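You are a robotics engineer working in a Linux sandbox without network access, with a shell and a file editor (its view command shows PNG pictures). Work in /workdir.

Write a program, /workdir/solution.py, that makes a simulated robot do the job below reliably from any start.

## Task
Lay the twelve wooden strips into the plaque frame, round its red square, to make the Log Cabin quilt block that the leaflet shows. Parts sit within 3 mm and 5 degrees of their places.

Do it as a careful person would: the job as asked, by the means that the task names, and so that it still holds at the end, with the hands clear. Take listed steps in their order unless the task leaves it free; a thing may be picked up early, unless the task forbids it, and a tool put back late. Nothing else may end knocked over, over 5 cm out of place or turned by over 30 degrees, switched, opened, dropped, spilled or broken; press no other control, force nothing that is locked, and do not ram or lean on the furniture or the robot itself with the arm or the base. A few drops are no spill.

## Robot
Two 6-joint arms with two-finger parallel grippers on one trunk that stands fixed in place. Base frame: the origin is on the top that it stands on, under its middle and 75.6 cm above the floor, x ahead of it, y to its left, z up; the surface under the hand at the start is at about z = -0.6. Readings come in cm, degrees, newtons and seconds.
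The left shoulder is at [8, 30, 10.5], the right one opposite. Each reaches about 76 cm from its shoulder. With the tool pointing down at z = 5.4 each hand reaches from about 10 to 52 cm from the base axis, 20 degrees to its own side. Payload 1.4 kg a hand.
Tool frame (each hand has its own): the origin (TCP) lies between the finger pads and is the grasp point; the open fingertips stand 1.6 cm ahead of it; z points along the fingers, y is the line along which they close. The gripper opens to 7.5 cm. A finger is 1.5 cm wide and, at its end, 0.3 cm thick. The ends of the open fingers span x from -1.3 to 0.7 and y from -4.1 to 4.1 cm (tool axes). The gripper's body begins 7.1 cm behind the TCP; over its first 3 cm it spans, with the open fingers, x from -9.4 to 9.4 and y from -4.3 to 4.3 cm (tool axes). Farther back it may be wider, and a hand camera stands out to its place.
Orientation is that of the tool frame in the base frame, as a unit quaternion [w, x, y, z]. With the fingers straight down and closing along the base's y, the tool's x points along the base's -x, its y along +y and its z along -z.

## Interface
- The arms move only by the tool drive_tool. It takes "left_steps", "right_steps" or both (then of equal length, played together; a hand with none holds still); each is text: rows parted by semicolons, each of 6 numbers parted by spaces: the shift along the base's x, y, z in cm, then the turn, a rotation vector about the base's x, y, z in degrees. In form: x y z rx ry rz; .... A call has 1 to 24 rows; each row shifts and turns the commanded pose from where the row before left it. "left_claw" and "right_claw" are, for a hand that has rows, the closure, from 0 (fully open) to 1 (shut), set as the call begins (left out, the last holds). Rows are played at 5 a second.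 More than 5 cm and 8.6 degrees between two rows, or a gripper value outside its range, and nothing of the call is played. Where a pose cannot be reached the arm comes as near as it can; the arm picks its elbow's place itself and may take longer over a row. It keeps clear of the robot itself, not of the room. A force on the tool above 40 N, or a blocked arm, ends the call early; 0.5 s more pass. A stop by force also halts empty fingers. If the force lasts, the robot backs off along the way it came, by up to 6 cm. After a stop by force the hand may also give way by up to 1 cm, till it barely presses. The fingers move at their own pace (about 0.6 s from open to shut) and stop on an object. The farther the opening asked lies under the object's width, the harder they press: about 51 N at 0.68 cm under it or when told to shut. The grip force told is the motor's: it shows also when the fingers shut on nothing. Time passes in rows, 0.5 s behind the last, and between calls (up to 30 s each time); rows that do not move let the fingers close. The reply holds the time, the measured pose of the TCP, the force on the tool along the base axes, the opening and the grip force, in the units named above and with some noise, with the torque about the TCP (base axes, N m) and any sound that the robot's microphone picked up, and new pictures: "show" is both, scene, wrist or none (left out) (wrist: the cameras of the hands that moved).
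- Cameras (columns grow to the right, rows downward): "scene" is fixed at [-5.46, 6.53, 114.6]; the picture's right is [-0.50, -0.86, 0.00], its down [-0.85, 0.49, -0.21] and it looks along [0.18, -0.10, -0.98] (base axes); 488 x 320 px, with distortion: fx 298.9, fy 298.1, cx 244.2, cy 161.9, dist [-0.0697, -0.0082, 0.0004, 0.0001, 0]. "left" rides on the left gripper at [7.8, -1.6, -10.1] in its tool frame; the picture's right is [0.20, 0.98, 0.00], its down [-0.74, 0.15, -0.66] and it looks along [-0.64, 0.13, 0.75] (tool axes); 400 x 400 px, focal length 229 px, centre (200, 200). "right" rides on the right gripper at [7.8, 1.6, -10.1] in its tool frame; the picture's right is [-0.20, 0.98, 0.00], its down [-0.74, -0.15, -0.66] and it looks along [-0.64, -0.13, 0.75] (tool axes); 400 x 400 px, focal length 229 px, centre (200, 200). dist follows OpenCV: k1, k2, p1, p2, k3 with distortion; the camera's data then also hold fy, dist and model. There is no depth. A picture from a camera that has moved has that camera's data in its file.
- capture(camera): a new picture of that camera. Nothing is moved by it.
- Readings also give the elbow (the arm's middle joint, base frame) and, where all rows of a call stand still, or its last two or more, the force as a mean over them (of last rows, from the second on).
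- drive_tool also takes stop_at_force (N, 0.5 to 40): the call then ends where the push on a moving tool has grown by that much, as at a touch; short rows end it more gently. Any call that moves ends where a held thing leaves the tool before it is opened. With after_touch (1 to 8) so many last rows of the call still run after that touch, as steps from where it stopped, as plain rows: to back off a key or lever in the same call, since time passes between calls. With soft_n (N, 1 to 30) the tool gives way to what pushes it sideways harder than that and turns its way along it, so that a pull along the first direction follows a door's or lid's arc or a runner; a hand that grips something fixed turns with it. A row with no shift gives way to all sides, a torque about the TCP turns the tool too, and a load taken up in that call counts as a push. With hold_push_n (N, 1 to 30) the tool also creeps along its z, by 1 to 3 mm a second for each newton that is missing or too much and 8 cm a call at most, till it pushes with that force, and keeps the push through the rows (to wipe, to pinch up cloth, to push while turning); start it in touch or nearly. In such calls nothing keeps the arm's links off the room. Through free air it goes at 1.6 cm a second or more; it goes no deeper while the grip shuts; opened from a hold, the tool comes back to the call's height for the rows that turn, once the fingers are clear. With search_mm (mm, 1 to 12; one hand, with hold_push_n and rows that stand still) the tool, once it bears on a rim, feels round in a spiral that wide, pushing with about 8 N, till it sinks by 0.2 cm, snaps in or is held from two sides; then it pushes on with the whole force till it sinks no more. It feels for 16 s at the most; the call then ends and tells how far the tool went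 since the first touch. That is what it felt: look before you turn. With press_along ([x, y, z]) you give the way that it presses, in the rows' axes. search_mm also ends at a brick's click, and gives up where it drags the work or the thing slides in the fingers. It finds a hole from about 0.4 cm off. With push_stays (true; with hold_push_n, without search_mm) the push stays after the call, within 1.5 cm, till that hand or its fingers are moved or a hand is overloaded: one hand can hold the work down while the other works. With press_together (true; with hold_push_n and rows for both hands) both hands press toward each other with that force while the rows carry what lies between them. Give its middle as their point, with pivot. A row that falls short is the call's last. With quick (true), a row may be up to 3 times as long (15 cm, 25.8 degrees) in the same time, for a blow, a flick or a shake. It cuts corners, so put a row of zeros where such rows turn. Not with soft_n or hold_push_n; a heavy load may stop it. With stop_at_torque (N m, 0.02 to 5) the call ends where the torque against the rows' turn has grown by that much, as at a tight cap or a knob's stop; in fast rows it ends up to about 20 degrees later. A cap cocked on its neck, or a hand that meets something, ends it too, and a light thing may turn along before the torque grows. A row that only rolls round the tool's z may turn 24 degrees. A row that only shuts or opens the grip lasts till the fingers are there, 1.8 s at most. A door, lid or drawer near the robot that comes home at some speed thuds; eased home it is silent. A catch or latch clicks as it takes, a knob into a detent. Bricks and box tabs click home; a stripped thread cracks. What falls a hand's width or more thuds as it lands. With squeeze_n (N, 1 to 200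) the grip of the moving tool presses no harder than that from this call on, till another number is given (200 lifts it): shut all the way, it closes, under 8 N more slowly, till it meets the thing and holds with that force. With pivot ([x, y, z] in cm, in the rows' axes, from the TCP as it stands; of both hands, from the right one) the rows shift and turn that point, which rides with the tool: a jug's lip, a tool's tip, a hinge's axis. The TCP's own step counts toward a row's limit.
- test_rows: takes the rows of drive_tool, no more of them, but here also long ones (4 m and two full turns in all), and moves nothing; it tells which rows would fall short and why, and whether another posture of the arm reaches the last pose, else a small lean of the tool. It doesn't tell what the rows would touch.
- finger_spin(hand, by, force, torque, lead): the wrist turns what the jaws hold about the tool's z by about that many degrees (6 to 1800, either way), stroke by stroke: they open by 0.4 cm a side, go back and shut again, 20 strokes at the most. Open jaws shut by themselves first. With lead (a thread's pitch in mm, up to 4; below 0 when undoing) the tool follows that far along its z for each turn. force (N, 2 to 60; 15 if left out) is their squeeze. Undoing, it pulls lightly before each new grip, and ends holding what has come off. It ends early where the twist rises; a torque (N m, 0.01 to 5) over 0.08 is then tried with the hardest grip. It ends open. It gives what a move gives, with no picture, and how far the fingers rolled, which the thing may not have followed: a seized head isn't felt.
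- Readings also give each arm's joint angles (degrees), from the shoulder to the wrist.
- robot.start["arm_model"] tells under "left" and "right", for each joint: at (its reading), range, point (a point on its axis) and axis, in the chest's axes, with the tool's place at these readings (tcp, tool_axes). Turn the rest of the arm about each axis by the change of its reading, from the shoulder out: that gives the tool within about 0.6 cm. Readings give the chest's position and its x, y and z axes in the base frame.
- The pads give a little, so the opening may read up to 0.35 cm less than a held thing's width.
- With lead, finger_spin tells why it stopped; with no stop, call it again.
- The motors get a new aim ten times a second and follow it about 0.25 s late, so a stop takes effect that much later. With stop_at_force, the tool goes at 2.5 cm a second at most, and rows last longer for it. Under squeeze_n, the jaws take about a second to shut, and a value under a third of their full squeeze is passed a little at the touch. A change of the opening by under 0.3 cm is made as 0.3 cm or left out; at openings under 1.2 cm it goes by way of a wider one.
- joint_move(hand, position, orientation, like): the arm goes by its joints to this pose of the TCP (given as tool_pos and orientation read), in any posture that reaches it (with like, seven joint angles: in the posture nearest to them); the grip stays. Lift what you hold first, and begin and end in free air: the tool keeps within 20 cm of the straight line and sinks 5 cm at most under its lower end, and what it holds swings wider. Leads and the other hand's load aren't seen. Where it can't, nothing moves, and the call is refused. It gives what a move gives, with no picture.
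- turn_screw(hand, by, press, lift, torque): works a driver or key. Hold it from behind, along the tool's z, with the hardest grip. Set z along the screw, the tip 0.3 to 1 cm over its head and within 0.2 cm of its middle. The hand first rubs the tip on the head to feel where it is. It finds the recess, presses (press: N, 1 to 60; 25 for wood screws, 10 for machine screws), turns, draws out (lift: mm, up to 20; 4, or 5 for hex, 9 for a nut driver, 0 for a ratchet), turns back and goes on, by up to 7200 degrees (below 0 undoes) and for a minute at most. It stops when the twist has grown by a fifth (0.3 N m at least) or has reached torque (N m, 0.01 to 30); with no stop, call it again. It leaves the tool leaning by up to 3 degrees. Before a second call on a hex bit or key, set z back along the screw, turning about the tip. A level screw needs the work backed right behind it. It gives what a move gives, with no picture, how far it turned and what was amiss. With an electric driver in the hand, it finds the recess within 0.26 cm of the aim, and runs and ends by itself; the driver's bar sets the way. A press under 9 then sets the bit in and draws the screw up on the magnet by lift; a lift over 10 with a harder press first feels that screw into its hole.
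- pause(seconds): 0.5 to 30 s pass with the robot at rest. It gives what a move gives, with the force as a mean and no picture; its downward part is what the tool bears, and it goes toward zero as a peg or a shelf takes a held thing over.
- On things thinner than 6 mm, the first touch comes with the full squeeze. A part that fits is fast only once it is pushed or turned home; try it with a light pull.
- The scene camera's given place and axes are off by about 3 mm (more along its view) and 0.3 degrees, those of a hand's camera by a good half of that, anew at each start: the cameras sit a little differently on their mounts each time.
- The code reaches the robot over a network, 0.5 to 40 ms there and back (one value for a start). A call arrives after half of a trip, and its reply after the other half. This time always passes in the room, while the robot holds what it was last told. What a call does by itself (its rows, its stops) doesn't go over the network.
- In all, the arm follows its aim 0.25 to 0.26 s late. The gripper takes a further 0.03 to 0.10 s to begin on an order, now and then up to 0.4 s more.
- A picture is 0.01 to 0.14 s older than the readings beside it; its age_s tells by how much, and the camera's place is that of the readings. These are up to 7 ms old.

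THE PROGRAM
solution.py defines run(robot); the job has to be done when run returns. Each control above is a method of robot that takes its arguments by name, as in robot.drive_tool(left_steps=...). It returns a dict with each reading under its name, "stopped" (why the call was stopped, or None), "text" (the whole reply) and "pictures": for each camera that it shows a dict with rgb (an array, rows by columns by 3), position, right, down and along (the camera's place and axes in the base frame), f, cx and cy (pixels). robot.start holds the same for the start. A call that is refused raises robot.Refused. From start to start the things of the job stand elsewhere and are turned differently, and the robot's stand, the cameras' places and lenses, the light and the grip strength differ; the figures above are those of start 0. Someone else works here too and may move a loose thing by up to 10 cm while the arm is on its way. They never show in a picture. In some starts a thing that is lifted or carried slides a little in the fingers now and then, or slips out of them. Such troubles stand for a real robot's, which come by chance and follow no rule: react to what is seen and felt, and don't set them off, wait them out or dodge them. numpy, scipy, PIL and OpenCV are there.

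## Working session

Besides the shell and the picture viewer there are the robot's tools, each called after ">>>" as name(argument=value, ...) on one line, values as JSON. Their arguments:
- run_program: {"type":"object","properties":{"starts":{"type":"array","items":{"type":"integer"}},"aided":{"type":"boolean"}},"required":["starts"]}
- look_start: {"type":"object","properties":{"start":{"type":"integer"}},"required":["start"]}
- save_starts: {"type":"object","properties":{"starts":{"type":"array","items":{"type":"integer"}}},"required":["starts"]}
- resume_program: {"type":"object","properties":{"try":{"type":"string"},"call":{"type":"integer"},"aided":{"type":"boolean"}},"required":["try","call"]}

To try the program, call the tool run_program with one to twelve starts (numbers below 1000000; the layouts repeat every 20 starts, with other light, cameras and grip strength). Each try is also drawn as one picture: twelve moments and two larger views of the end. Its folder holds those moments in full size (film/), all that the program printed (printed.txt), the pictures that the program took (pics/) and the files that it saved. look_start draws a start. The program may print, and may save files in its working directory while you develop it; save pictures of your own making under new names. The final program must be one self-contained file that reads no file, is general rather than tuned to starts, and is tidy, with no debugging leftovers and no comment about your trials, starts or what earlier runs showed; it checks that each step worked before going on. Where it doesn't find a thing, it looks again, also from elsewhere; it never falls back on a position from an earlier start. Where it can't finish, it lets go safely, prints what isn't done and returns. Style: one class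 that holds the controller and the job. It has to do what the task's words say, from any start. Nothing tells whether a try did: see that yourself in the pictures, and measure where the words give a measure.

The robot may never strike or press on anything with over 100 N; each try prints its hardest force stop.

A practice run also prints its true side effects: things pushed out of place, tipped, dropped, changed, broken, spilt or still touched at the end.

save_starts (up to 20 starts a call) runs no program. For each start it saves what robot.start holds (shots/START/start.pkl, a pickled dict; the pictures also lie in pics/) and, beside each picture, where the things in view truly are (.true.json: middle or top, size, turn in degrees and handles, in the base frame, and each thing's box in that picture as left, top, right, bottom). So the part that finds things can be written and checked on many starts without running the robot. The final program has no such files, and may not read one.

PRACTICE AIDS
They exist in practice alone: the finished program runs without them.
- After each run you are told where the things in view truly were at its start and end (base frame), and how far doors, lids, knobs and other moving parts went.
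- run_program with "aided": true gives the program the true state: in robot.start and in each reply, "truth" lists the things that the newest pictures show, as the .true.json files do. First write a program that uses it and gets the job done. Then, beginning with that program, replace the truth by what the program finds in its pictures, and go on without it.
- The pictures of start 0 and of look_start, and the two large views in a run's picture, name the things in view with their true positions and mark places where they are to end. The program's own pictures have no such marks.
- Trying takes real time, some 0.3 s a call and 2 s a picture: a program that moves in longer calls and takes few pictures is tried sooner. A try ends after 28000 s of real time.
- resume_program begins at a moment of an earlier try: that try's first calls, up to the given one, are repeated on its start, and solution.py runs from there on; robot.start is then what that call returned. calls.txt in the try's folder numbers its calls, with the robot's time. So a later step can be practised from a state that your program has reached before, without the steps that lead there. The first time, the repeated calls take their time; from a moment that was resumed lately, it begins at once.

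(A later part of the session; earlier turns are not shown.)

>>> run_program(starts=[31404,52765,80126,123447,204868,333329,417590,560011,648232,771153,859074,993615])

```text
start 31404: the program ran to its end; ended at 764 s after 600 calls; force stops 0; side effects: none; picture: runs/023_start31404/film.png
truly, at the start (base frame, cm): plaque frame middle [36.9, -12.0, 1.2], turned -91.0 degrees; short cream strip middle [30.3, 6.4, 1.2], turned -44.0 degrees; long cream strip middle [28.8, -34.4, 1.2], turned -168.0 degrees; short teal strip middle [12.5, 18.9, 0.4], turned -9.0 degrees; long teal strip middle [12.2, -39.2, 0.4], turned 112.0 degrees; short yellow strip middle [44.2, -32.1, 1.2], turned -9.0 degrees; long yellow strip middle [45.3, 11.8, 1.2], turned -3.0 degrees; short blue strip middle [27.3, -29.3, 1.2], turned -9.0 degrees; long blue strip middle [40.8, -37.6, 1.2], turned -9.0 degrees; short orange strip middle [30.7, 12.6, 1.2], turned -3.0 degrees; long orange strip middle [38.9, -45.3, 1.2], turned 26.0 degrees; short purple strip middle [42.5, 6.0, 1.2], turned -3.0 degrees; long purple strip middle [41.9, 18.0, 1.2], turned -3.0 degrees; doll quilt middle [48.5, 34.6, 1.7], its own corners [[46.0, 38.4, -0.3], [38.8, 25.5, 0.9], [54.0, 25.4, -0.3], [50.4, 43.4, 0.1]], 28% lying open; second strip board middle [34.2, -36.6, 0.0], turned -99.0 degrees; first strip board middle [37.4, 12.2, 0.0], turned -93.0 degrees
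truly, at the end (base frame, cm): plaque frame middle [36.9, -12.0, 1.2], turned -91.0 degrees; short cream strip middle [36.9, -14.4, 2.0], turned -1.0 degrees; long cream strip middle [34.5, -13.2, 2.0], turned -91.0 degrees; short teal strip middle [35.7, -9.6, 2.0], turned 179.0 degrees; long teal strip middle [39.3, -12.1, 2.0], turned -91.0 degrees; short yellow strip middle [36.8, -16.9, 2.0], turned -1.0 degrees; long yellow strip middle [32.0, -13.3, 2.0], turned -91.0 degrees; short blue strip middle [35.7, -7.2, 2.0], turned -1.0 degrees; long blue strip middle [41.7, -12.2, 2.0], turned 89.0 degrees; short orange strip middle [36.7, -19.4, 2.0], turned 179.0 degrees; long orange strip middle [29.5, -13.2, 2.0], turned 89.0 degrees; short purple strip middle [35.7, -4.7, 2.0], turned -1.0 degrees; long purple strip middle [44.1, -12.2, 2.0], turned -91.0 degrees; second strip board middle [34.2, -36.6, 0.0], turned -99.0 degrees; doll quilt middle [48.5, 34.6, 1.7], its own corners [[46.0, 38.4, -0.3], [38.8, 25.5, 0.9], [54.0, 25.4, -0.3], [50.4, 43.4, 0.1]], 28% lying open; first strip board middle [37.4, 12.2, 0.0], turned -93.0 degrees
All twelve strips are in their places.

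start 52765: the program ran to its end; ended at 785 s after 594 calls; force stops 0; side effects: none; picture: runs/023_start52765/film.png
truly, at the start (base frame, cm): plaque frame middle [37.6, -12.2, 1.6], turned -87.0 degrees; short cream strip middle [24.6, 3.1, 1.6], turned 7.0 degrees; long cream strip middle [30.6, -37.5, 1.6], turned 7.0 degrees; short teal strip middle [15.5, 10.7, 0.8], turned 13.0 degrees; long teal strip middle [19.6, -42.9, 0.8], turned 179.0 degrees; short yellow strip middle [49.3, -29.2, 1.6], turned 7.0 degrees; long yellow strip middle [43.2, 11.3, 1.6], turned 7.0 degrees; short blue strip middle [37.6, -32.3, 1.6], turned 101.0 degrees; long blue strip middle [41.8, -45.4, 1.6], turned 98.0 degrees; short orange strip middle [28.7, 9.6, 1.6], turned 7.0 degrees; long orange strip middle [49.9, -45.0, 1.5], turned -49.0 degrees; short purple strip middle [41.5, 5.1, 1.6], turned 7.0 degrees; long purple strip middle [38.9, 16.9, 1.6], turned 7.0 degrees; doll quilt middle [42.5, 34.3, 2.1], its own corners [[39.4, 37.6, 0.1], [34.6, 23.7, 1.3], [49.5, 26.2, 0.1], [42.9, 43.3, 0.5]], 28% lying open; second strip board middle [40.9, -36.3, 0.4], turned -83.0 degrees; first strip board middle [35.4, 10.4, 0.4], turned -83.0 degrees
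truly, at the end (base frame, cm): plaque frame middle [37.6, -12.2, 1.6], turned -87.0 degrees; short cream strip middle [37.8, -14.6, 2.4], turned -87.0 degrees; long cream strip middle [35.3, -13.6, 2.4], turned 93.0 degrees; short teal strip middle [36.3, -9.9, 2.4], turned 3.0 degrees; long teal strip middle [40.1, -12.1, 2.4], turned -87.0 degrees; short yellow strip middle [37.9, -17.1, 2.4], turned 3.0 degrees; long yellow strip middle [32.9, -13.7, 2.4], turned -87.0 degrees; short blue strip middle [36.1, -7.5, 2.4], turned 3.0 degrees; long blue strip middle [42.5, -12.0, 2.4], turned -87.0 degrees; short orange strip middle [38.0, -19.6, 2.4], turned 3.0 degrees; long orange strip middle [30.4, -13.9, 2.4], turned 93.0 degrees; short purple strip middle [36.0, -5.1, 2.4], turned 3.0 degrees; long purple strip middle [44.9, -11.9, 2.4], turned -87.0 degrees; second strip board middle [40.9, -36.3, 0.4], turned -83.0 degrees; doll quilt middle [42.5, 34.3, 2.1], its own corners [[39.4, 37.6, 0.1], [34.6, 23.7, 1.3], [49.5, 26.2, 0.1], [42.9, 43.3, 0.5]], 28% lying open; first strip board middle [35.4, 10.4, 0.4], turned -83.0 degrees
All twelve strips are in their places.

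start 80126: the program ran to its end; ended at 797 s after 613 calls; force stops 0; side effects: none; picture: runs/023_start80126/film.png
truly, at the start (base frame, cm): plaque frame middle [36.5, -10.8, 0.7], turned -94.0 degrees; short cream strip middle [27.9, 19.2, 0.7], turned -58.0 degrees; long cream strip middle [27.6, -32.5, 0.7], turned 1.0 degrees; short teal strip middle [14.2, 16.5, -0.1], turned 79.0 degrees; short yellow strip middle [47.0, -26.2, 0.7], turned 1.0 degrees; long yellow strip middle [44.9, 14.8, 0.7], turned 1.0 degrees; short blue strip middle [29.9, -26.5, 0.7], turned 1.0 degrees; long blue strip middle [44.6, -32.2, 0.7], turned 1.0 degrees; short orange strip middle [30.3, 14.5, 0.7], turned 1.0 degrees; long orange strip middle [40.3, -42.9, 0.5], turned 35.0 degrees; short purple strip middle [26.0, 5.0, 0.6], turned 14.0 degrees; long purple strip middle [41.1, 20.7, 0.7], turned 1.0 degrees; second strip board middle [37.9, -32.3, -0.6], turned -89.0 degrees; doll quilt middle [46.4, 37.8, 1.1], its own corners [[43.7, 41.3, -0.9], [37.5, 28.0, 0.3], [52.6, 29.0, -0.9], [47.7, 46.7, -0.5]], 28% lying open; first strip board middle [37.0, 14.7, -0.6], turned -89.0 degrees; log cabin leaflet middle [62.9, -6.1, 12.3], turned -88.0 degrees
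truly, at the end (base frame, cm): plaque frame middle [36.5, -10.8, 0.7], turned -94.0 degrees; short cream strip middle [36.3, -13.2, 1.5], turned -94.0 degrees; long cream strip middle [34.0, -11.8, 1.5], turned 86.0 degrees; short teal strip middle [35.5, -8.3, 1.5], turned 176.0 degrees; long teal strip middle [38.9, -11.0, 1.5], turned -94.0 degrees; short yellow strip middle [36.1, -15.7, 1.5], turned -4.0 degrees; long yellow strip middle [31.6, -11.7, 1.5], turned -95.0 degrees; short blue strip middle [35.6, -5.9, 1.5], turned -4.0 degrees; long blue strip middle [41.3, -11.2, 1.5], turned 86.0 degrees; short orange strip middle [35.9, -18.1, 1.5], turned 176.0 degrees; long orange strip middle [29.1, -11.5, 1.5], turned 86.0 degrees; short purple strip middle [35.8, -3.4, 1.5], turned -4.0 degrees; long purple strip middle [43.7, -11.3, 1.5], turned -94.0 degrees; second strip board middle [37.9, -32.3, -0.6], turned -89.0 degrees; doll quilt middle [46.4, 37.8, 1.1], its own corners [[43.7, 41.3, -0.9], [37.5, 28.0, 0.3], [52.6, 29.0, -0.9], [47.7, 46.7, -0.5]], 28% lying open; first strip board middle [37.0, 14.7, -0.6], turned -89.0 degrees
All twelve strips are in their places.

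start 123447: the program ran to its end; ended at 687 s after 527 calls; force stops 0; side effects: none; picture: runs/023_start123447/film.png
truly, at the start (base frame, cm): plaque frame middle [29.7, -22.0, 1.5], turned -91.0 degrees; short cream strip middle [24.8, -2.8, 1.5], turned 64.0 degrees; long cream strip middle [26.5, -53.6, 1.5], turned -121.0 degrees; short teal strip middle [18.7, 18.0, 0.7], turned 72.0 degrees; long teal strip middle [20.4, -54.9, 1.4], turned -109.0 degrees; short yellow strip middle [45.3, -36.9, 1.5], turned -96.0 degrees; long yellow strip middle [41.2, 1.3, 1.5], turned -1.0 degrees; short blue strip middle [26.3, -37.9, 1.5], turned 146.0 degrees; long blue strip middle [39.0, -45.7, 1.5], turned -1.0 degrees; short orange strip middle [26.5, 1.6, 1.5], turned -1.0 degrees; long orange strip middle [36.3, -56.5, 1.4], turned 117.0 degrees; short purple strip middle [38.6, -4.7, 1.5], turned -1.0 degrees; long purple strip middle [37.6, 7.3, 1.5], turned -1.0 degrees; doll quilt middle [43.6, 24.1, 2.0], its own corners [[41.0, 27.8, 0.0], [34.3, 14.7, 1.2], [49.4, 15.2, 0.0], [45.2, 33.0, 0.4]], 28% lying open; log cabin leaflet middle [58.5, -21.8, 13.2], turned -91.0 degrees; second strip board middle [32.3, -45.6, 0.3], turned -91.0 degrees
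truly, at the end (base frame, cm): plaque frame middle [29.7, -22.0, 1.5], turned -91.0 degrees; short cream strip middle [29.7, -24.4, 2.3], turned -1.0 degrees; long cream strip middle [27.3, -23.1, 2.3], turned -91.0 degrees; short teal strip middle [28.6, -19.5, 2.3], turned -1.0 degrees; long teal strip middle [32.2, -22.1, 2.3], turned 89.0 degrees; short yellow strip middle [29.6, -26.9, 2.3], turned 179.0 degrees; long yellow strip middle [24.9, -23.1, 2.3], turned 88.0 degrees; short blue strip middle [28.6, -17.1, 2.3], turned 179.0 degrees; long blue strip middle [34.6, -22.1, 2.3], turned 89.0 degrees; short orange strip middle [29.5, -29.3, 2.3], turned -1.0 degrees; long orange strip middle [22.4, -23.1, 2.3], turned -92.0 degrees; short purple strip middle [28.6, -14.7, 2.3], turned -1.0 degrees; long purple strip middle [37.0, -22.2, 2.3], turned 89.0 degrees; second strip board middle [32.3, -45.6, 0.3], turned -91.0 degrees; doll quilt middle [43.6, 24.1, 2.0], its own corners [[41.0, 27.8, 0.0], [34.3, 14.7, 1.2], [49.4, 15.2, 0.0], [45.2, 33.0, 0.4]], 28% lying open; log cabin leaflet middle [58.5, -21.8, 13.2], turned -91.0 degrees
All twelve strips are in their places.

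start 204868: the program ran to its end; ended at 748 s after 579 calls; force stops 0; side effects: none; picture: runs/023_start204868/film.png
truly, at the start (base frame, cm): plaque frame middle [31.3, -15.5, 1.2], turned -88.0 degrees; short cream strip middle [25.5, 0.4, 1.2], turned 175.0 degrees; long cream strip middle [30.1, -44.7, 1.2], turned 108.0 degrees; short teal strip middle [9.4, 15.2, 0.4], turned 26.0 degrees; long teal strip middle [21.3, -45.6, 1.0], turned -5.0 degrees; short yellow strip middle [44.2, -32.6, 1.2], turned 2.0 degrees; long yellow strip middle [39.6, 8.9, 1.2], turned -14.0 degrees; short blue strip middle [27.3, -30.5, 1.2], turned -21.0 degrees; long blue strip middle [42.0, -38.6, 1.2], turned 2.0 degrees; short orange strip middle [26.7, 7.8, 1.2], turned 2.0 degrees; long orange strip middle [39.7, -49.9, 0.9], turned 141.0 degrees; short purple strip middle [39.1, 2.3, 1.2], turned 2.0 degrees; long purple strip middle [37.4, 14.2, 1.2], turned 2.0 degrees; doll quilt middle [42.4, 31.3, 1.6], its own corners [[39.6, 34.9, -0.4], [33.6, 21.4, 0.8], [48.7, 22.7, -0.4], [43.5, 40.3, 0.0]], 28% lying open; second strip board middle [35.3, -38.9, -0.1], turned -88.0 degrees; log cabin leaflet middle [59.9, -21.2, 12.8], turned -88.0 degrees
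truly, at the end (base frame, cm): plaque frame middle [31.3, -15.5, 1.2], turned -88.0 degrees; short cream strip middle [31.4, -17.9, 2.0], turned -178.0 degrees; long cream strip middle [29.0, -16.8, 2.0], turned -88.0 degrees; short teal strip middle [30.1, -13.2, 2.0], turned -178.0 degrees; long teal strip middle [33.8, -15.5, 2.0], turned 92.0 degrees; short yellow strip middle [31.5, -20.4, 2.0], turned 2.0 degrees; long yellow strip middle [26.6, -17.0, 2.0], turned 92.0 degrees; short blue strip middle [29.9, -10.8, 2.0], turned 2.0 degrees; long blue strip middle [36.2, -15.4, 2.0], turned 92.0 degrees; short orange strip middle [31.6, -22.9, 2.0], turned 2.0 degrees; long orange strip middle [24.0, -17.1, 2.0], turned -88.0 degrees; short purple strip middle [29.8, -8.4, 2.0], turned 2.0 degrees; long purple strip middle [38.7, -15.3, 2.0], turned -88.0 degrees; second strip board middle [35.3, -38.9, -0.1], turned -88.0 degrees; doll quilt middle [42.4, 31.3, 1.6], its own corners [[39.6, 34.9, -0.4], [33.6, 21.4, 0.8], [48.7, 22.7, -0.4], [43.5, 40.3, 0.0]], 28% lying open; first strip board middle [33.4, 8.1, -0.1], turned -88.0 degrees
All twelve strips are in their places.

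start 333329: the program ran to its end; ended at 669 s after 528 calls; force stops 0; side effects: none; picture: runs/023_start333329/film.png
truly, at the start (base frame, cm): plaque frame middle [36.1, -21.8, 0.9], turned -86.0 degrees; short cream strip middle [26.2, -5.0, 0.9], turned 4.0 degrees; long cream strip middle [30.5, -45.8, 0.9], turned 4.0 degrees; short teal strip middle [21.7, 17.1, 0.1], turned 3.0 degrees; long teal strip middle [33.7, -56.4, 0.5], turned 29.0 degrees; short yellow strip middle [50.5, -37.6, 0.9], turned 147.0 degrees; long yellow strip middle [45.2, 2.4, 0.9], turned 4.0 degrees; short blue strip middle [37.3, -37.8, 0.9], turned -36.0 degrees; long blue strip middle [47.5, -44.5, 0.9], turned 4.0 degrees; short orange strip middle [30.6, 1.3, 0.9], turned 4.0 degrees; long orange strip middle [47.1, -54.0, 0.8], turned -158.0 degrees; short purple strip middle [38.0, -6.2, 0.9], turned -156.0 degrees; long purple strip middle [41.1, 8.1, 0.9], turned 4.0 degrees; doll quilt middle [45.4, 25.4, 1.3], its own corners [[42.5, 28.8, -0.7], [37.1, 15.1, 0.5], [52.1, 17.0, -0.7], [46.2, 34.4, -0.3]], 28% lying open; second strip board middle [40.9, -45.0, -0.4], turned -86.0 degrees; log cabin leaflet middle [65.1, -19.8, 12.5], turned -85.0 degrees
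truly, at the end (base frame, cm): plaque frame middle [36.1, -21.8, 0.9], turned -86.0 degrees; short cream strip middle [36.3, -24.2, 1.7], turned 5.0 degrees; long cream strip middle [33.8, -23.2, 1.7], turned 95.0 degrees; short teal strip middle [34.7, -19.5, 1.7], turned -176.0 degrees; long teal strip middle [38.5, -21.7, 1.7], turned 94.0 degrees; short yellow strip middle [36.4, -26.7, 1.7], turned -176.0 degrees; long yellow strip middle [31.3, -23.5, 1.7], turned 94.0 degrees; short blue strip middle [34.5, -17.1, 1.7], turned 4.0 degrees; long blue strip middle [40.9, -21.5, 1.7], turned 94.0 degrees; short orange strip middle [36.5, -29.2, 1.7], turned 4.0 degrees; long orange strip middle [28.8, -23.7, 1.7], turned -86.0 degrees; short purple strip middle [34.3, -14.7, 1.7], turned -176.0 degrees; long purple strip middle [43.4, -21.3, 1.7], turned 94.0 degrees; second strip board middle [40.9, -45.0, -0.4], turned -86.0 degrees; doll quilt middle [45.4, 25.4, 1.3], its own corners [[42.5, 28.8, -0.7], [37.1, 15.1, 0.5], [52.1, 17.0, -0.7], [46.2, 34.4, -0.3]], 28% lying open; log cabin leaflet middle [65.1, -19.8, 12.5], turned -85.0 degrees
All twelve strips are in their places.

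start 417590: the program ran to its end; ended at 715 s after 566 calls; force stops 0; side effects: none; picture: runs/023_start417590/film.png
truly, at the start (base frame, cm): plaque frame middle [36.4, -16.5, 1.3], turned -88.0 degrees; short cream strip middle [31.9, 0.2, 1.3], turned 21.0 degrees; long cream strip middle [35.0, -52.6, 0.5], turned -31.0 degrees; short teal strip middle [14.7, 16.7, 0.5], turned -88.0 degrees; long teal strip middle [13.4, -44.1, 0.5], turned 167.0 degrees; short yellow strip middle [45.2, -35.4, 1.3], turned -1.0 degrees; long yellow strip middle [44.7, 5.6, 1.3], turned -1.0 degrees; short blue strip middle [28.2, -35.1, 1.3], turned -1.0 degrees; long blue strip middle [37.8, -40.2, 1.3], turned -9.0 degrees; short orange strip middle [27.5, 13.1, 1.3], turned 111.0 degrees; long orange strip middle [41.3, -47.4, 1.3], turned -1.0 degrees; short purple strip middle [42.2, -0.4, 1.3], turned -1.0 degrees; long purple strip middle [41.1, 11.6, 1.3], turned -1.0 degrees; doll quilt middle [47.1, 28.5, 1.7], its own corners [[44.5, 32.1, -0.3], [37.8, 19.0, 0.9], [52.9, 19.5, -0.3], [48.7, 37.3, 0.1]], 28% lying open; second strip board middle [36.0, -41.3, 0.0], turned -91.0 degrees; log cabin leaflet middle [61.8, -18.2, 12.9], turned -91.0 degrees
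truly, at the end (base frame, cm): plaque frame middle [36.4, -16.5, 1.3], turned -88.0 degrees; short cream strip middle [36.5, -18.9, 2.1], turned 2.0 degrees; long cream strip middle [34.0, -17.8, 2.1], turned 92.0 degrees; short teal strip middle [35.1, -14.1, 2.1], turned -178.0 degrees; long teal strip middle [38.8, -16.5, 2.1], turned -88.0 degrees; short yellow strip middle [36.5, -21.4, 2.1], turned 2.0 degrees; long yellow strip middle [31.5, -17.9, 2.1], turned -89.0 degrees; short blue strip middle [35.0, -11.7, 2.1], turned 2.0 degrees; long blue strip middle [41.2, -16.4, 2.1], turned 92.0 degrees; short orange strip middle [36.5, -23.9, 2.1], turned 2.0 degrees; long orange strip middle [29.0, -18.0, 2.1], turned 92.0 degrees; short purple strip middle [34.9, -9.3, 2.1], turned 2.0 degrees; long purple strip middle [43.6, -16.2, 2.1], turned -88.0 degrees; second strip board middle [36.0, -41.3, 0.0], turned -91.0 degrees; doll quilt middle [47.1, 28.5, 1.7], its own corners [[44.5, 32.1, -0.3], [37.8, 19.0, 0.9], [52.9, 19.5, -0.3], [48.7, 37.3, 0.1]], 28% lying open; first strip board middle [36.8, 5.7, 0.0], turned -91.0 degrees
All twelve strips are in their places.

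start 560011: the program ran to its end; ended at 868 s after 660 calls; force stops 0; side effects: none; picture: runs/023_start560011/film.png
truly, at the start (base frame, cm): plaque frame middle [32.0, -17.0, 0.9], turned -95.0 degrees; short cream strip middle [24.3, -0.1, 0.9], turned 90.0 degrees; long cream strip middle [37.8, -32.0, 0.9], turned -93.0 degrees; short teal strip middle [11.5, 10.9, 0.1], turned 26.0 degrees; long teal strip middle [5.8, -45.3, 0.1], turned 15.0 degrees; short yellow strip middle [45.3, -33.9, 0.9], turned -98.0 degrees; long yellow strip middle [44.9, 5.5, 0.9], turned -5.0 degrees; short blue strip middle [22.8, -35.5, 0.9], turned 142.0 degrees; long blue strip middle [37.5, -41.5, 0.9], turned -11.0 degrees; short orange strip middle [30.3, 6.7, 0.9], turned -5.0 degrees; long orange strip middle [32.1, -47.7, 0.9], turned -10.0 degrees; short purple strip middle [37.6, -2.3, 0.9], turned -180.0 degrees; long purple strip middle [41.8, 11.8, 0.9], turned -5.0 degrees; doll quilt middle [48.8, 28.1, 1.3], its own corners [[46.5, 32.0, -0.7], [38.9, 19.3, 0.5], [54.0, 18.8, -0.7], [51.1, 36.9, -0.2]], 28% lying open; second strip board middle [33.4, -40.4, -0.3], turned -93.0 degrees; log cabin leaflet middle [60.3, -19.5, 12.5], turned -95.0 degrees
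truly, at the end (base frame, cm): plaque frame middle [32.0, -17.0, 0.9], turned -95.0 degrees; short cream strip middle [31.8, -19.4, 1.7], turned -5.0 degrees; long cream strip middle [29.5, -18.0, 1.7], turned -95.0 degrees; short teal strip middle [31.0, -14.5, 1.7], turned -5.0 degrees; long teal strip middle [34.4, -17.2, 1.7], turned -95.0 degrees; short yellow strip middle [31.5, -21.9, 1.7], turned 175.0 degrees; long yellow strip middle [27.0, -17.8, 1.7], turned -95.0 degrees; short blue strip middle [31.2, -12.1, 1.7], turned 175.0 degrees; long blue strip middle [36.8, -17.5, 1.7], turned 85.0 degrees; short orange strip middle [31.3, -24.4, 1.7], turned 175.0 degrees; long orange strip middle [24.5, -17.6, 1.7], turned 85.0 degrees; short purple strip middle [31.3, -9.7, 1.7], turned 175.0 degrees; long purple strip middle [39.2, -17.6, 1.7], turned 85.0 degrees; second strip board middle [33.4, -40.4, -0.3], turned -93.0 degrees; doll quilt middle [48.8, 28.1, 1.3], its own corners [[46.5, 32.0, -0.7], [38.9, 19.3, 0.5], [54.0, 18.8, -0.7], [51.1, 36.9, -0.2]], 28% lying open; first strip board middle [37.0, 6.2, -0.3], turned -95.0 degrees
All twelve strips are in their places.

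start 648232: the program ran to its end; ended at 629 s after 503 calls; force stops 0; side effects: none; picture: runs/023_start648232/film.png
truly, at the start (base frame, cm): plaque frame middle [37.2, -16.2, 0.7], turned -80.0 degrees; short cream strip middle [27.6, -0.5, 0.7], turned -26.0 degrees; long cream strip middle [29.0, -40.4, 0.7], turned 6.0 degrees; short teal strip middle [21.2, 14.3, 0.7], turned 100.0 degrees; long teal strip middle [30.0, -46.7, 0.7], turned -22.0 degrees; short yellow strip middle [47.9, -32.5, 0.7], turned 6.0 degrees; long yellow strip middle [42.5, 8.2, 0.7], turned 6.0 degrees; short blue strip middle [33.6, -32.9, 0.7], turned -168.0 degrees; long blue strip middle [46.0, -38.7, 0.7], turned 6.0 degrees; short orange strip middle [28.0, 6.7, 0.7], turned 6.0 degrees; long orange strip middle [42.6, -45.3, 0.7], turned 169.0 degrees; short purple strip middle [40.7, 2.0, 0.7], turned 6.0 degrees; long purple strip middle [38.3, 13.8, 0.7], turned 6.0 degrees; doll quilt middle [42.2, 31.2, 1.1], its own corners [[39.2, 34.5, -0.9], [34.1, 20.7, 0.4], [49.0, 23.0, -0.8], [42.7, 40.2, -0.4]], 28% lying open; second strip board middle [39.4, -39.4, -0.5], turned -84.0 degrees; first strip board middle [34.7, 7.4, -0.5], turned -84.0 degrees
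truly, at the end (base frame, cm): plaque frame middle [37.2, -16.2, 0.7], turned -80.0 degrees; short cream strip middle [37.6, -18.6, 1.5], turned -170.0 degrees; long cream strip middle [35.0, -17.8, 1.5], turned 100.0 degrees; short teal strip middle [35.6, -14.1, 1.5], turned 10.0 degrees; long teal strip middle [39.6, -15.8, 1.5], turned 100.0 degrees; short yellow strip middle [38.0, -21.0, 1.5], turned 10.0 degrees; long yellow strip middle [32.6, -18.3, 1.5], turned 100.0 degrees; short blue strip middle [35.1, -11.7, 1.5], turned -170.0 degrees; long blue strip middle [41.9, -15.4, 1.5], turned 100.0 degrees; short orange strip middle [38.4, -23.5, 1.5], turned 11.0 degrees; long orange strip middle [30.2, -18.8, 1.5], turned -80.0 degrees; short purple strip middle [34.6, -9.3, 1.5], turned 10.0 degrees; long purple strip middle [44.3, -14.9, 1.5], turned -80.0 degrees; second strip board middle [39.4, -39.4, -0.5], turned -84.0 degrees; doll quilt middle [42.2, 31.2, 1.1], its own corners [[39.2, 34.5, -0.9], [34.1, 20.7, 0.4], [49.0, 23.0, -0.8], [42.7, 40.2, -0.4]], 28% lying open; first strip board middle [34.7, 7.4, -0.5], turned -84.0 degrees
All twelve strips are in their places.

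start 771153: the program ran to its end; ended at 649 s after 512 calls; force stops 0; side effects: none; picture: runs/023_start771153/film.png
truly, at the start (base frame, cm): plaque frame middle [31.0, -14.0, 1.6], turned -83.0 degrees; short cream strip middle [23.7, 3.5, 1.6], turned 100.0 degrees; long cream strip middle [23.4, -39.8, 1.6], turned 3.0 degrees; short teal strip middle [8.4, 16.4, 0.8], turned -32.0 degrees; long teal strip middle [14.3, -47.8, 0.8], turned -45.0 degrees; short yellow strip middle [42.5, -32.7, 1.6], turned 3.0 degrees; long yellow strip middle [37.4, 9.5, 1.6], turned 5.0 degrees; short blue strip middle [24.5, -30.8, 1.6], turned 166.0 degrees; long blue strip middle [40.4, -38.8, 1.6], turned 3.0 degrees; short orange strip middle [22.8, 8.2, 1.6], turned 5.0 degrees; long orange strip middle [39.6, -44.9, 1.6], turned 3.0 degrees; short purple strip middle [35.5, 3.4, 1.6], turned 5.0 degrees; long purple strip middle [29.3, 14.5, 1.6], turned -164.0 degrees; doll quilt middle [37.2, 32.6, 2.1], its own corners [[34.2, 35.9, 0.1], [29.0, 22.1, 1.3], [44.0, 24.3, 0.1], [37.9, 41.5, 0.5]], 28% lying open; second strip board middle [33.7, -39.2, 0.4], turned -87.0 degrees; log cabin leaflet middle [57.0, -12.3, 13.2], turned -85.0 degrees
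truly, at the end (base frame, cm): plaque frame middle [31.0, -14.0, 1.6], turned -83.0 degrees; short cream strip middle [31.3, -16.3, 2.4], turned 7.0 degrees; long cream strip middle [28.8, -15.4, 2.4], turned 97.0 degrees; short teal strip middle [29.6, -11.7, 2.4], turned -173.0 degrees; long teal strip middle [33.5, -13.7, 2.4], turned 97.0 degrees; short yellow strip middle [31.6, -18.8, 2.4], turned 7.0 degrees; long yellow strip middle [26.4, -15.8, 2.4], turned 97.0 degrees; short blue strip middle [29.2, -9.3, 2.4], turned -173.0 degrees; long blue strip middle [35.9, -13.4, 2.4], turned 97.0 degrees; short orange strip middle [31.9, -21.3, 2.4], turned 7.0 degrees; long orange strip middle [23.9, -16.1, 2.4], turned 97.0 degrees; short purple strip middle [28.9, -6.9, 2.4], turned 7.0 degrees; long purple strip middle [38.4, -13.1, 2.4], turned -83.0 degrees; second strip board middle [33.7, -39.2, 0.4], turned -87.0 degrees; doll quilt middle [37.2, 32.6, 2.1], its own corners [[34.2, 35.9, 0.1], [29.0, 22.1, 1.3], [44.0, 24.3, 0.1], [37.9, 41.5, 0.5]], 28% lying open; first strip board middle [29.5, 8.8, 0.4], turned -85.0 degrees
All twelve strips are in their places.

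start 859074: the program ran to its end; ended at 679 s after 519 calls; force stops 0; side effects: none; picture: runs/023_start859074/film.png
truly, at the start (base frame, cm): plaque frame middle [31.9, -18.2, 1.4], turned -85.0 degrees; short cream strip middle [21.1, -4.0, 1.2], turned -146.0 degrees; long cream strip middle [40.0, -51.8, 1.0], turned 172.0 degrees; short teal strip middle [11.3, 12.5, 0.6], turned -147.0 degrees; long teal strip middle [23.0, -51.1, 1.3], turned 46.0 degrees; short yellow strip middle [43.5, -35.3, 1.4], turned 0.0 degrees; long yellow strip middle [42.1, 5.7, 1.4], turned 0.0 degrees; short blue strip middle [26.4, -35.4, 1.4], turned 0.0 degrees; long blue strip middle [41.0, -41.3, 1.4], turned 0.0 degrees; short orange strip middle [27.5, 5.7, 1.4], turned 0.0 degrees; long orange strip middle [39.8, -47.3, 1.4], turned 0.0 degrees; short purple strip middle [40.1, -2.6, 1.4], turned -1.0 degrees; long purple strip middle [37.9, 13.3, 1.4], turned -6.0 degrees; doll quilt middle [43.9, 28.6, 1.9], its own corners [[41.3, 32.2, -0.1], [34.9, 19.0, 1.1], [50.0, 19.8, -0.1], [45.4, 37.5, 0.3]], 28% lying open; second strip board middle [34.3, -41.3, 0.2], turned -90.0 degrees; log cabin leaflet middle [59.5, -20.3, 13.1], turned -91.0 degrees
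truly, at the end (base frame, cm): plaque frame middle [31.9, -18.2, 1.4], turned -85.0 degrees; short cream strip middle [32.1, -20.6, 2.2], turned 95.0 degrees; long cream strip middle [29.6, -19.6, 2.2], turned -85.0 degrees; short teal strip middle [30.5, -15.8, 2.2], turned -175.0 degrees; long teal strip middle [34.3, -18.0, 2.2], turned 95.0 degrees; short yellow strip middle [32.3, -23.1, 2.2], turned 5.0 degrees; long yellow strip middle [27.2, -19.8, 2.2], turned 94.0 degrees; short blue strip middle [30.2, -13.5, 2.2], turned 5.0 degrees; long blue strip middle [36.7, -17.9, 2.2], turned 95.0 degrees; short orange strip middle [32.5, -25.5, 2.2], turned 5.0 degrees; long orange strip middle [24.7, -20.0, 2.2], turned 95.0 degrees; short purple strip middle [30.0, -11.0, 2.2], turned 5.0 degrees; long purple strip middle [39.2, -17.6, 2.2], turned -85.0 degrees; second strip board middle [34.3, -41.3, 0.2], turned -90.0 degrees; doll quilt middle [43.9, 28.6, 1.9], its own corners [[41.3, 32.2, -0.1], [34.9, 19.0, 1.1], [50.0, 19.8, -0.1], [45.4, 37.5, 0.3]], 28% lying open; first strip board middle [34.2, 5.7, 0.2], turned -90.0 degrees
All twelve strips are in their places.

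start 993615: the program ran to its end; ended at 756 s after 575 calls; force stops 0; side effects: none; picture: runs/023_start993615/film.png
truly, at the start (base frame, cm): plaque frame middle [26.6, -21.2, 1.3], turned -91.0 degrees; short cream strip middle [15.0, -4.7, 0.8], turned 2.0 degrees; long cream strip middle [22.4, -46.1, 1.3], turned 137.0 degrees; short teal strip middle [8.9, 2.9, 0.5], turned 44.0 degrees; long teal strip middle [0.6, -48.2, 0.5], turned -3.0 degrees; short yellow strip middle [34.4, -36.5, 0.9], turned -173.0 degrees; long yellow strip middle [38.6, -0.1, 1.3], turned -3.0 degrees; short blue strip middle [20.8, -40.3, 1.3], turned -3.0 degrees; long blue strip middle [35.1, -47.0, 1.3], turned -3.0 degrees; short orange strip middle [23.9, 0.6, 1.3], turned -3.0 degrees; long orange strip middle [34.2, -58.2, 1.1], turned 128.0 degrees; short purple strip middle [33.1, -5.5, 1.3], turned 164.0 degrees; long purple strip middle [35.2, 6.0, 1.3], turned -3.0 degrees; doll quilt middle [41.6, 22.7, 1.7], its own corners [[39.1, 26.4, -0.3], [32.0, 13.5, 0.9], [47.2, 13.5, -0.3], [43.5, 31.5, 0.1]], 28% lying open; second strip board middle [28.4, -46.7, 0.0], turned -93.0 degrees; first strip board middle [30.6, 0.2, 0.0], turned -93.0 degrees
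truly, at the end (base frame, cm): plaque frame middle [26.6, -21.1, 1.3], turned -91.0 degrees; short cream strip middle [26.6, -23.6, 2.1], turned -91.0 degrees; long cream strip middle [24.2, -22.3, 2.1], turned -91.0 degrees; short teal strip middle [25.5, -18.7, 2.1], turned -1.0 degrees; long teal strip middle [29.1, -21.2, 2.1], turned -91.0 degrees; short yellow strip middle [26.5, -26.0, 2.1], turned 179.0 degrees; long yellow strip middle [21.8, -22.3, 2.1], turned 89.0 degrees; short blue strip middle [25.5, -16.3, 2.1], turned -1.0 degrees; long blue strip middle [31.5, -21.3, 2.1], turned 89.0 degrees; short orange strip middle [26.4, -28.5, 2.1], turned 179.0 degrees; long orange strip middle [19.2, -22.3, 2.1], turned -91.0 degrees; short purple strip middle [25.4, -13.8, 2.1], turned 179.0 degrees; long purple strip middle [34.0, -21.2, 2.1], turned 89.0 degrees; second strip board middle [28.4, -46.7, 0.0], turned -93.0 degrees; doll quilt middle [41.6, 22.7, 1.7], its own corners [[39.1, 26.4, -0.3], [32.0, 13.5, 0.9], [47.2, 13.5, -0.3], [43.5, 31.5, 0.1]], 28% lying open; log cabin leaflet middle [55.0, -24.4, 12.9], turned -93.0 degrees
All twelve strips are in their places.
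```

```bash
cd /workdir; cp -r src src_023; cp solution.py solution_023.py; ls runs/023_start31404/film; cat stands.py; python3 stands.py 2>&1 | tail -70 | cut -c1-120 | awk '$1%20==0'
```

```text
00_0s.png
01_36s.png
02_61s.png
03_96s.png
04_138s.png
05_194s.png
06_243s.png
07_338s.png
08_469s.png
09_610s.png
10_682s.png
11_764s.png
import glob,json,pickle,collections,os
D=collections.defaultdict(lambda:collections.defaultdict(list))
def add(n,T):
    f=[t for t in T if t['name']=='plaque frame']
    if f: D[n%20][tuple(f[0]['centre'][:2])].append((n,f[0]['centre'][2]))
    else: print('no frame',n)
for d in glob.glob('shots/*'): add(int(d[6:]),sum((json.load(open(f))['things'] for f in glob.glob(d+'/pics/*.true.json')),[]))
for d in glob.glob('runs/01[0-5]*/log.pkl'):
    if '013' not in d: add(int(d.split('start')[1].split('/')[0]),pickle.load(open(d,'rb'))[0][2]['truth'])
for k in sorted(D): print(k,'; '.join(f"{p} x{len(set(v))}"+(f" {sorted(set(v),key=lambda a:a[1])}" if len(D[k])>1 else '') for p,v in D[k].items()))
0 (23.7, -18.2) x12 [(300, 1.0), (0, 1.1), (380, 1.1), (360, 1.2), (240, 1.3), (260, 1.3), (80, 1.4), (320, 1.4), (220, 
```

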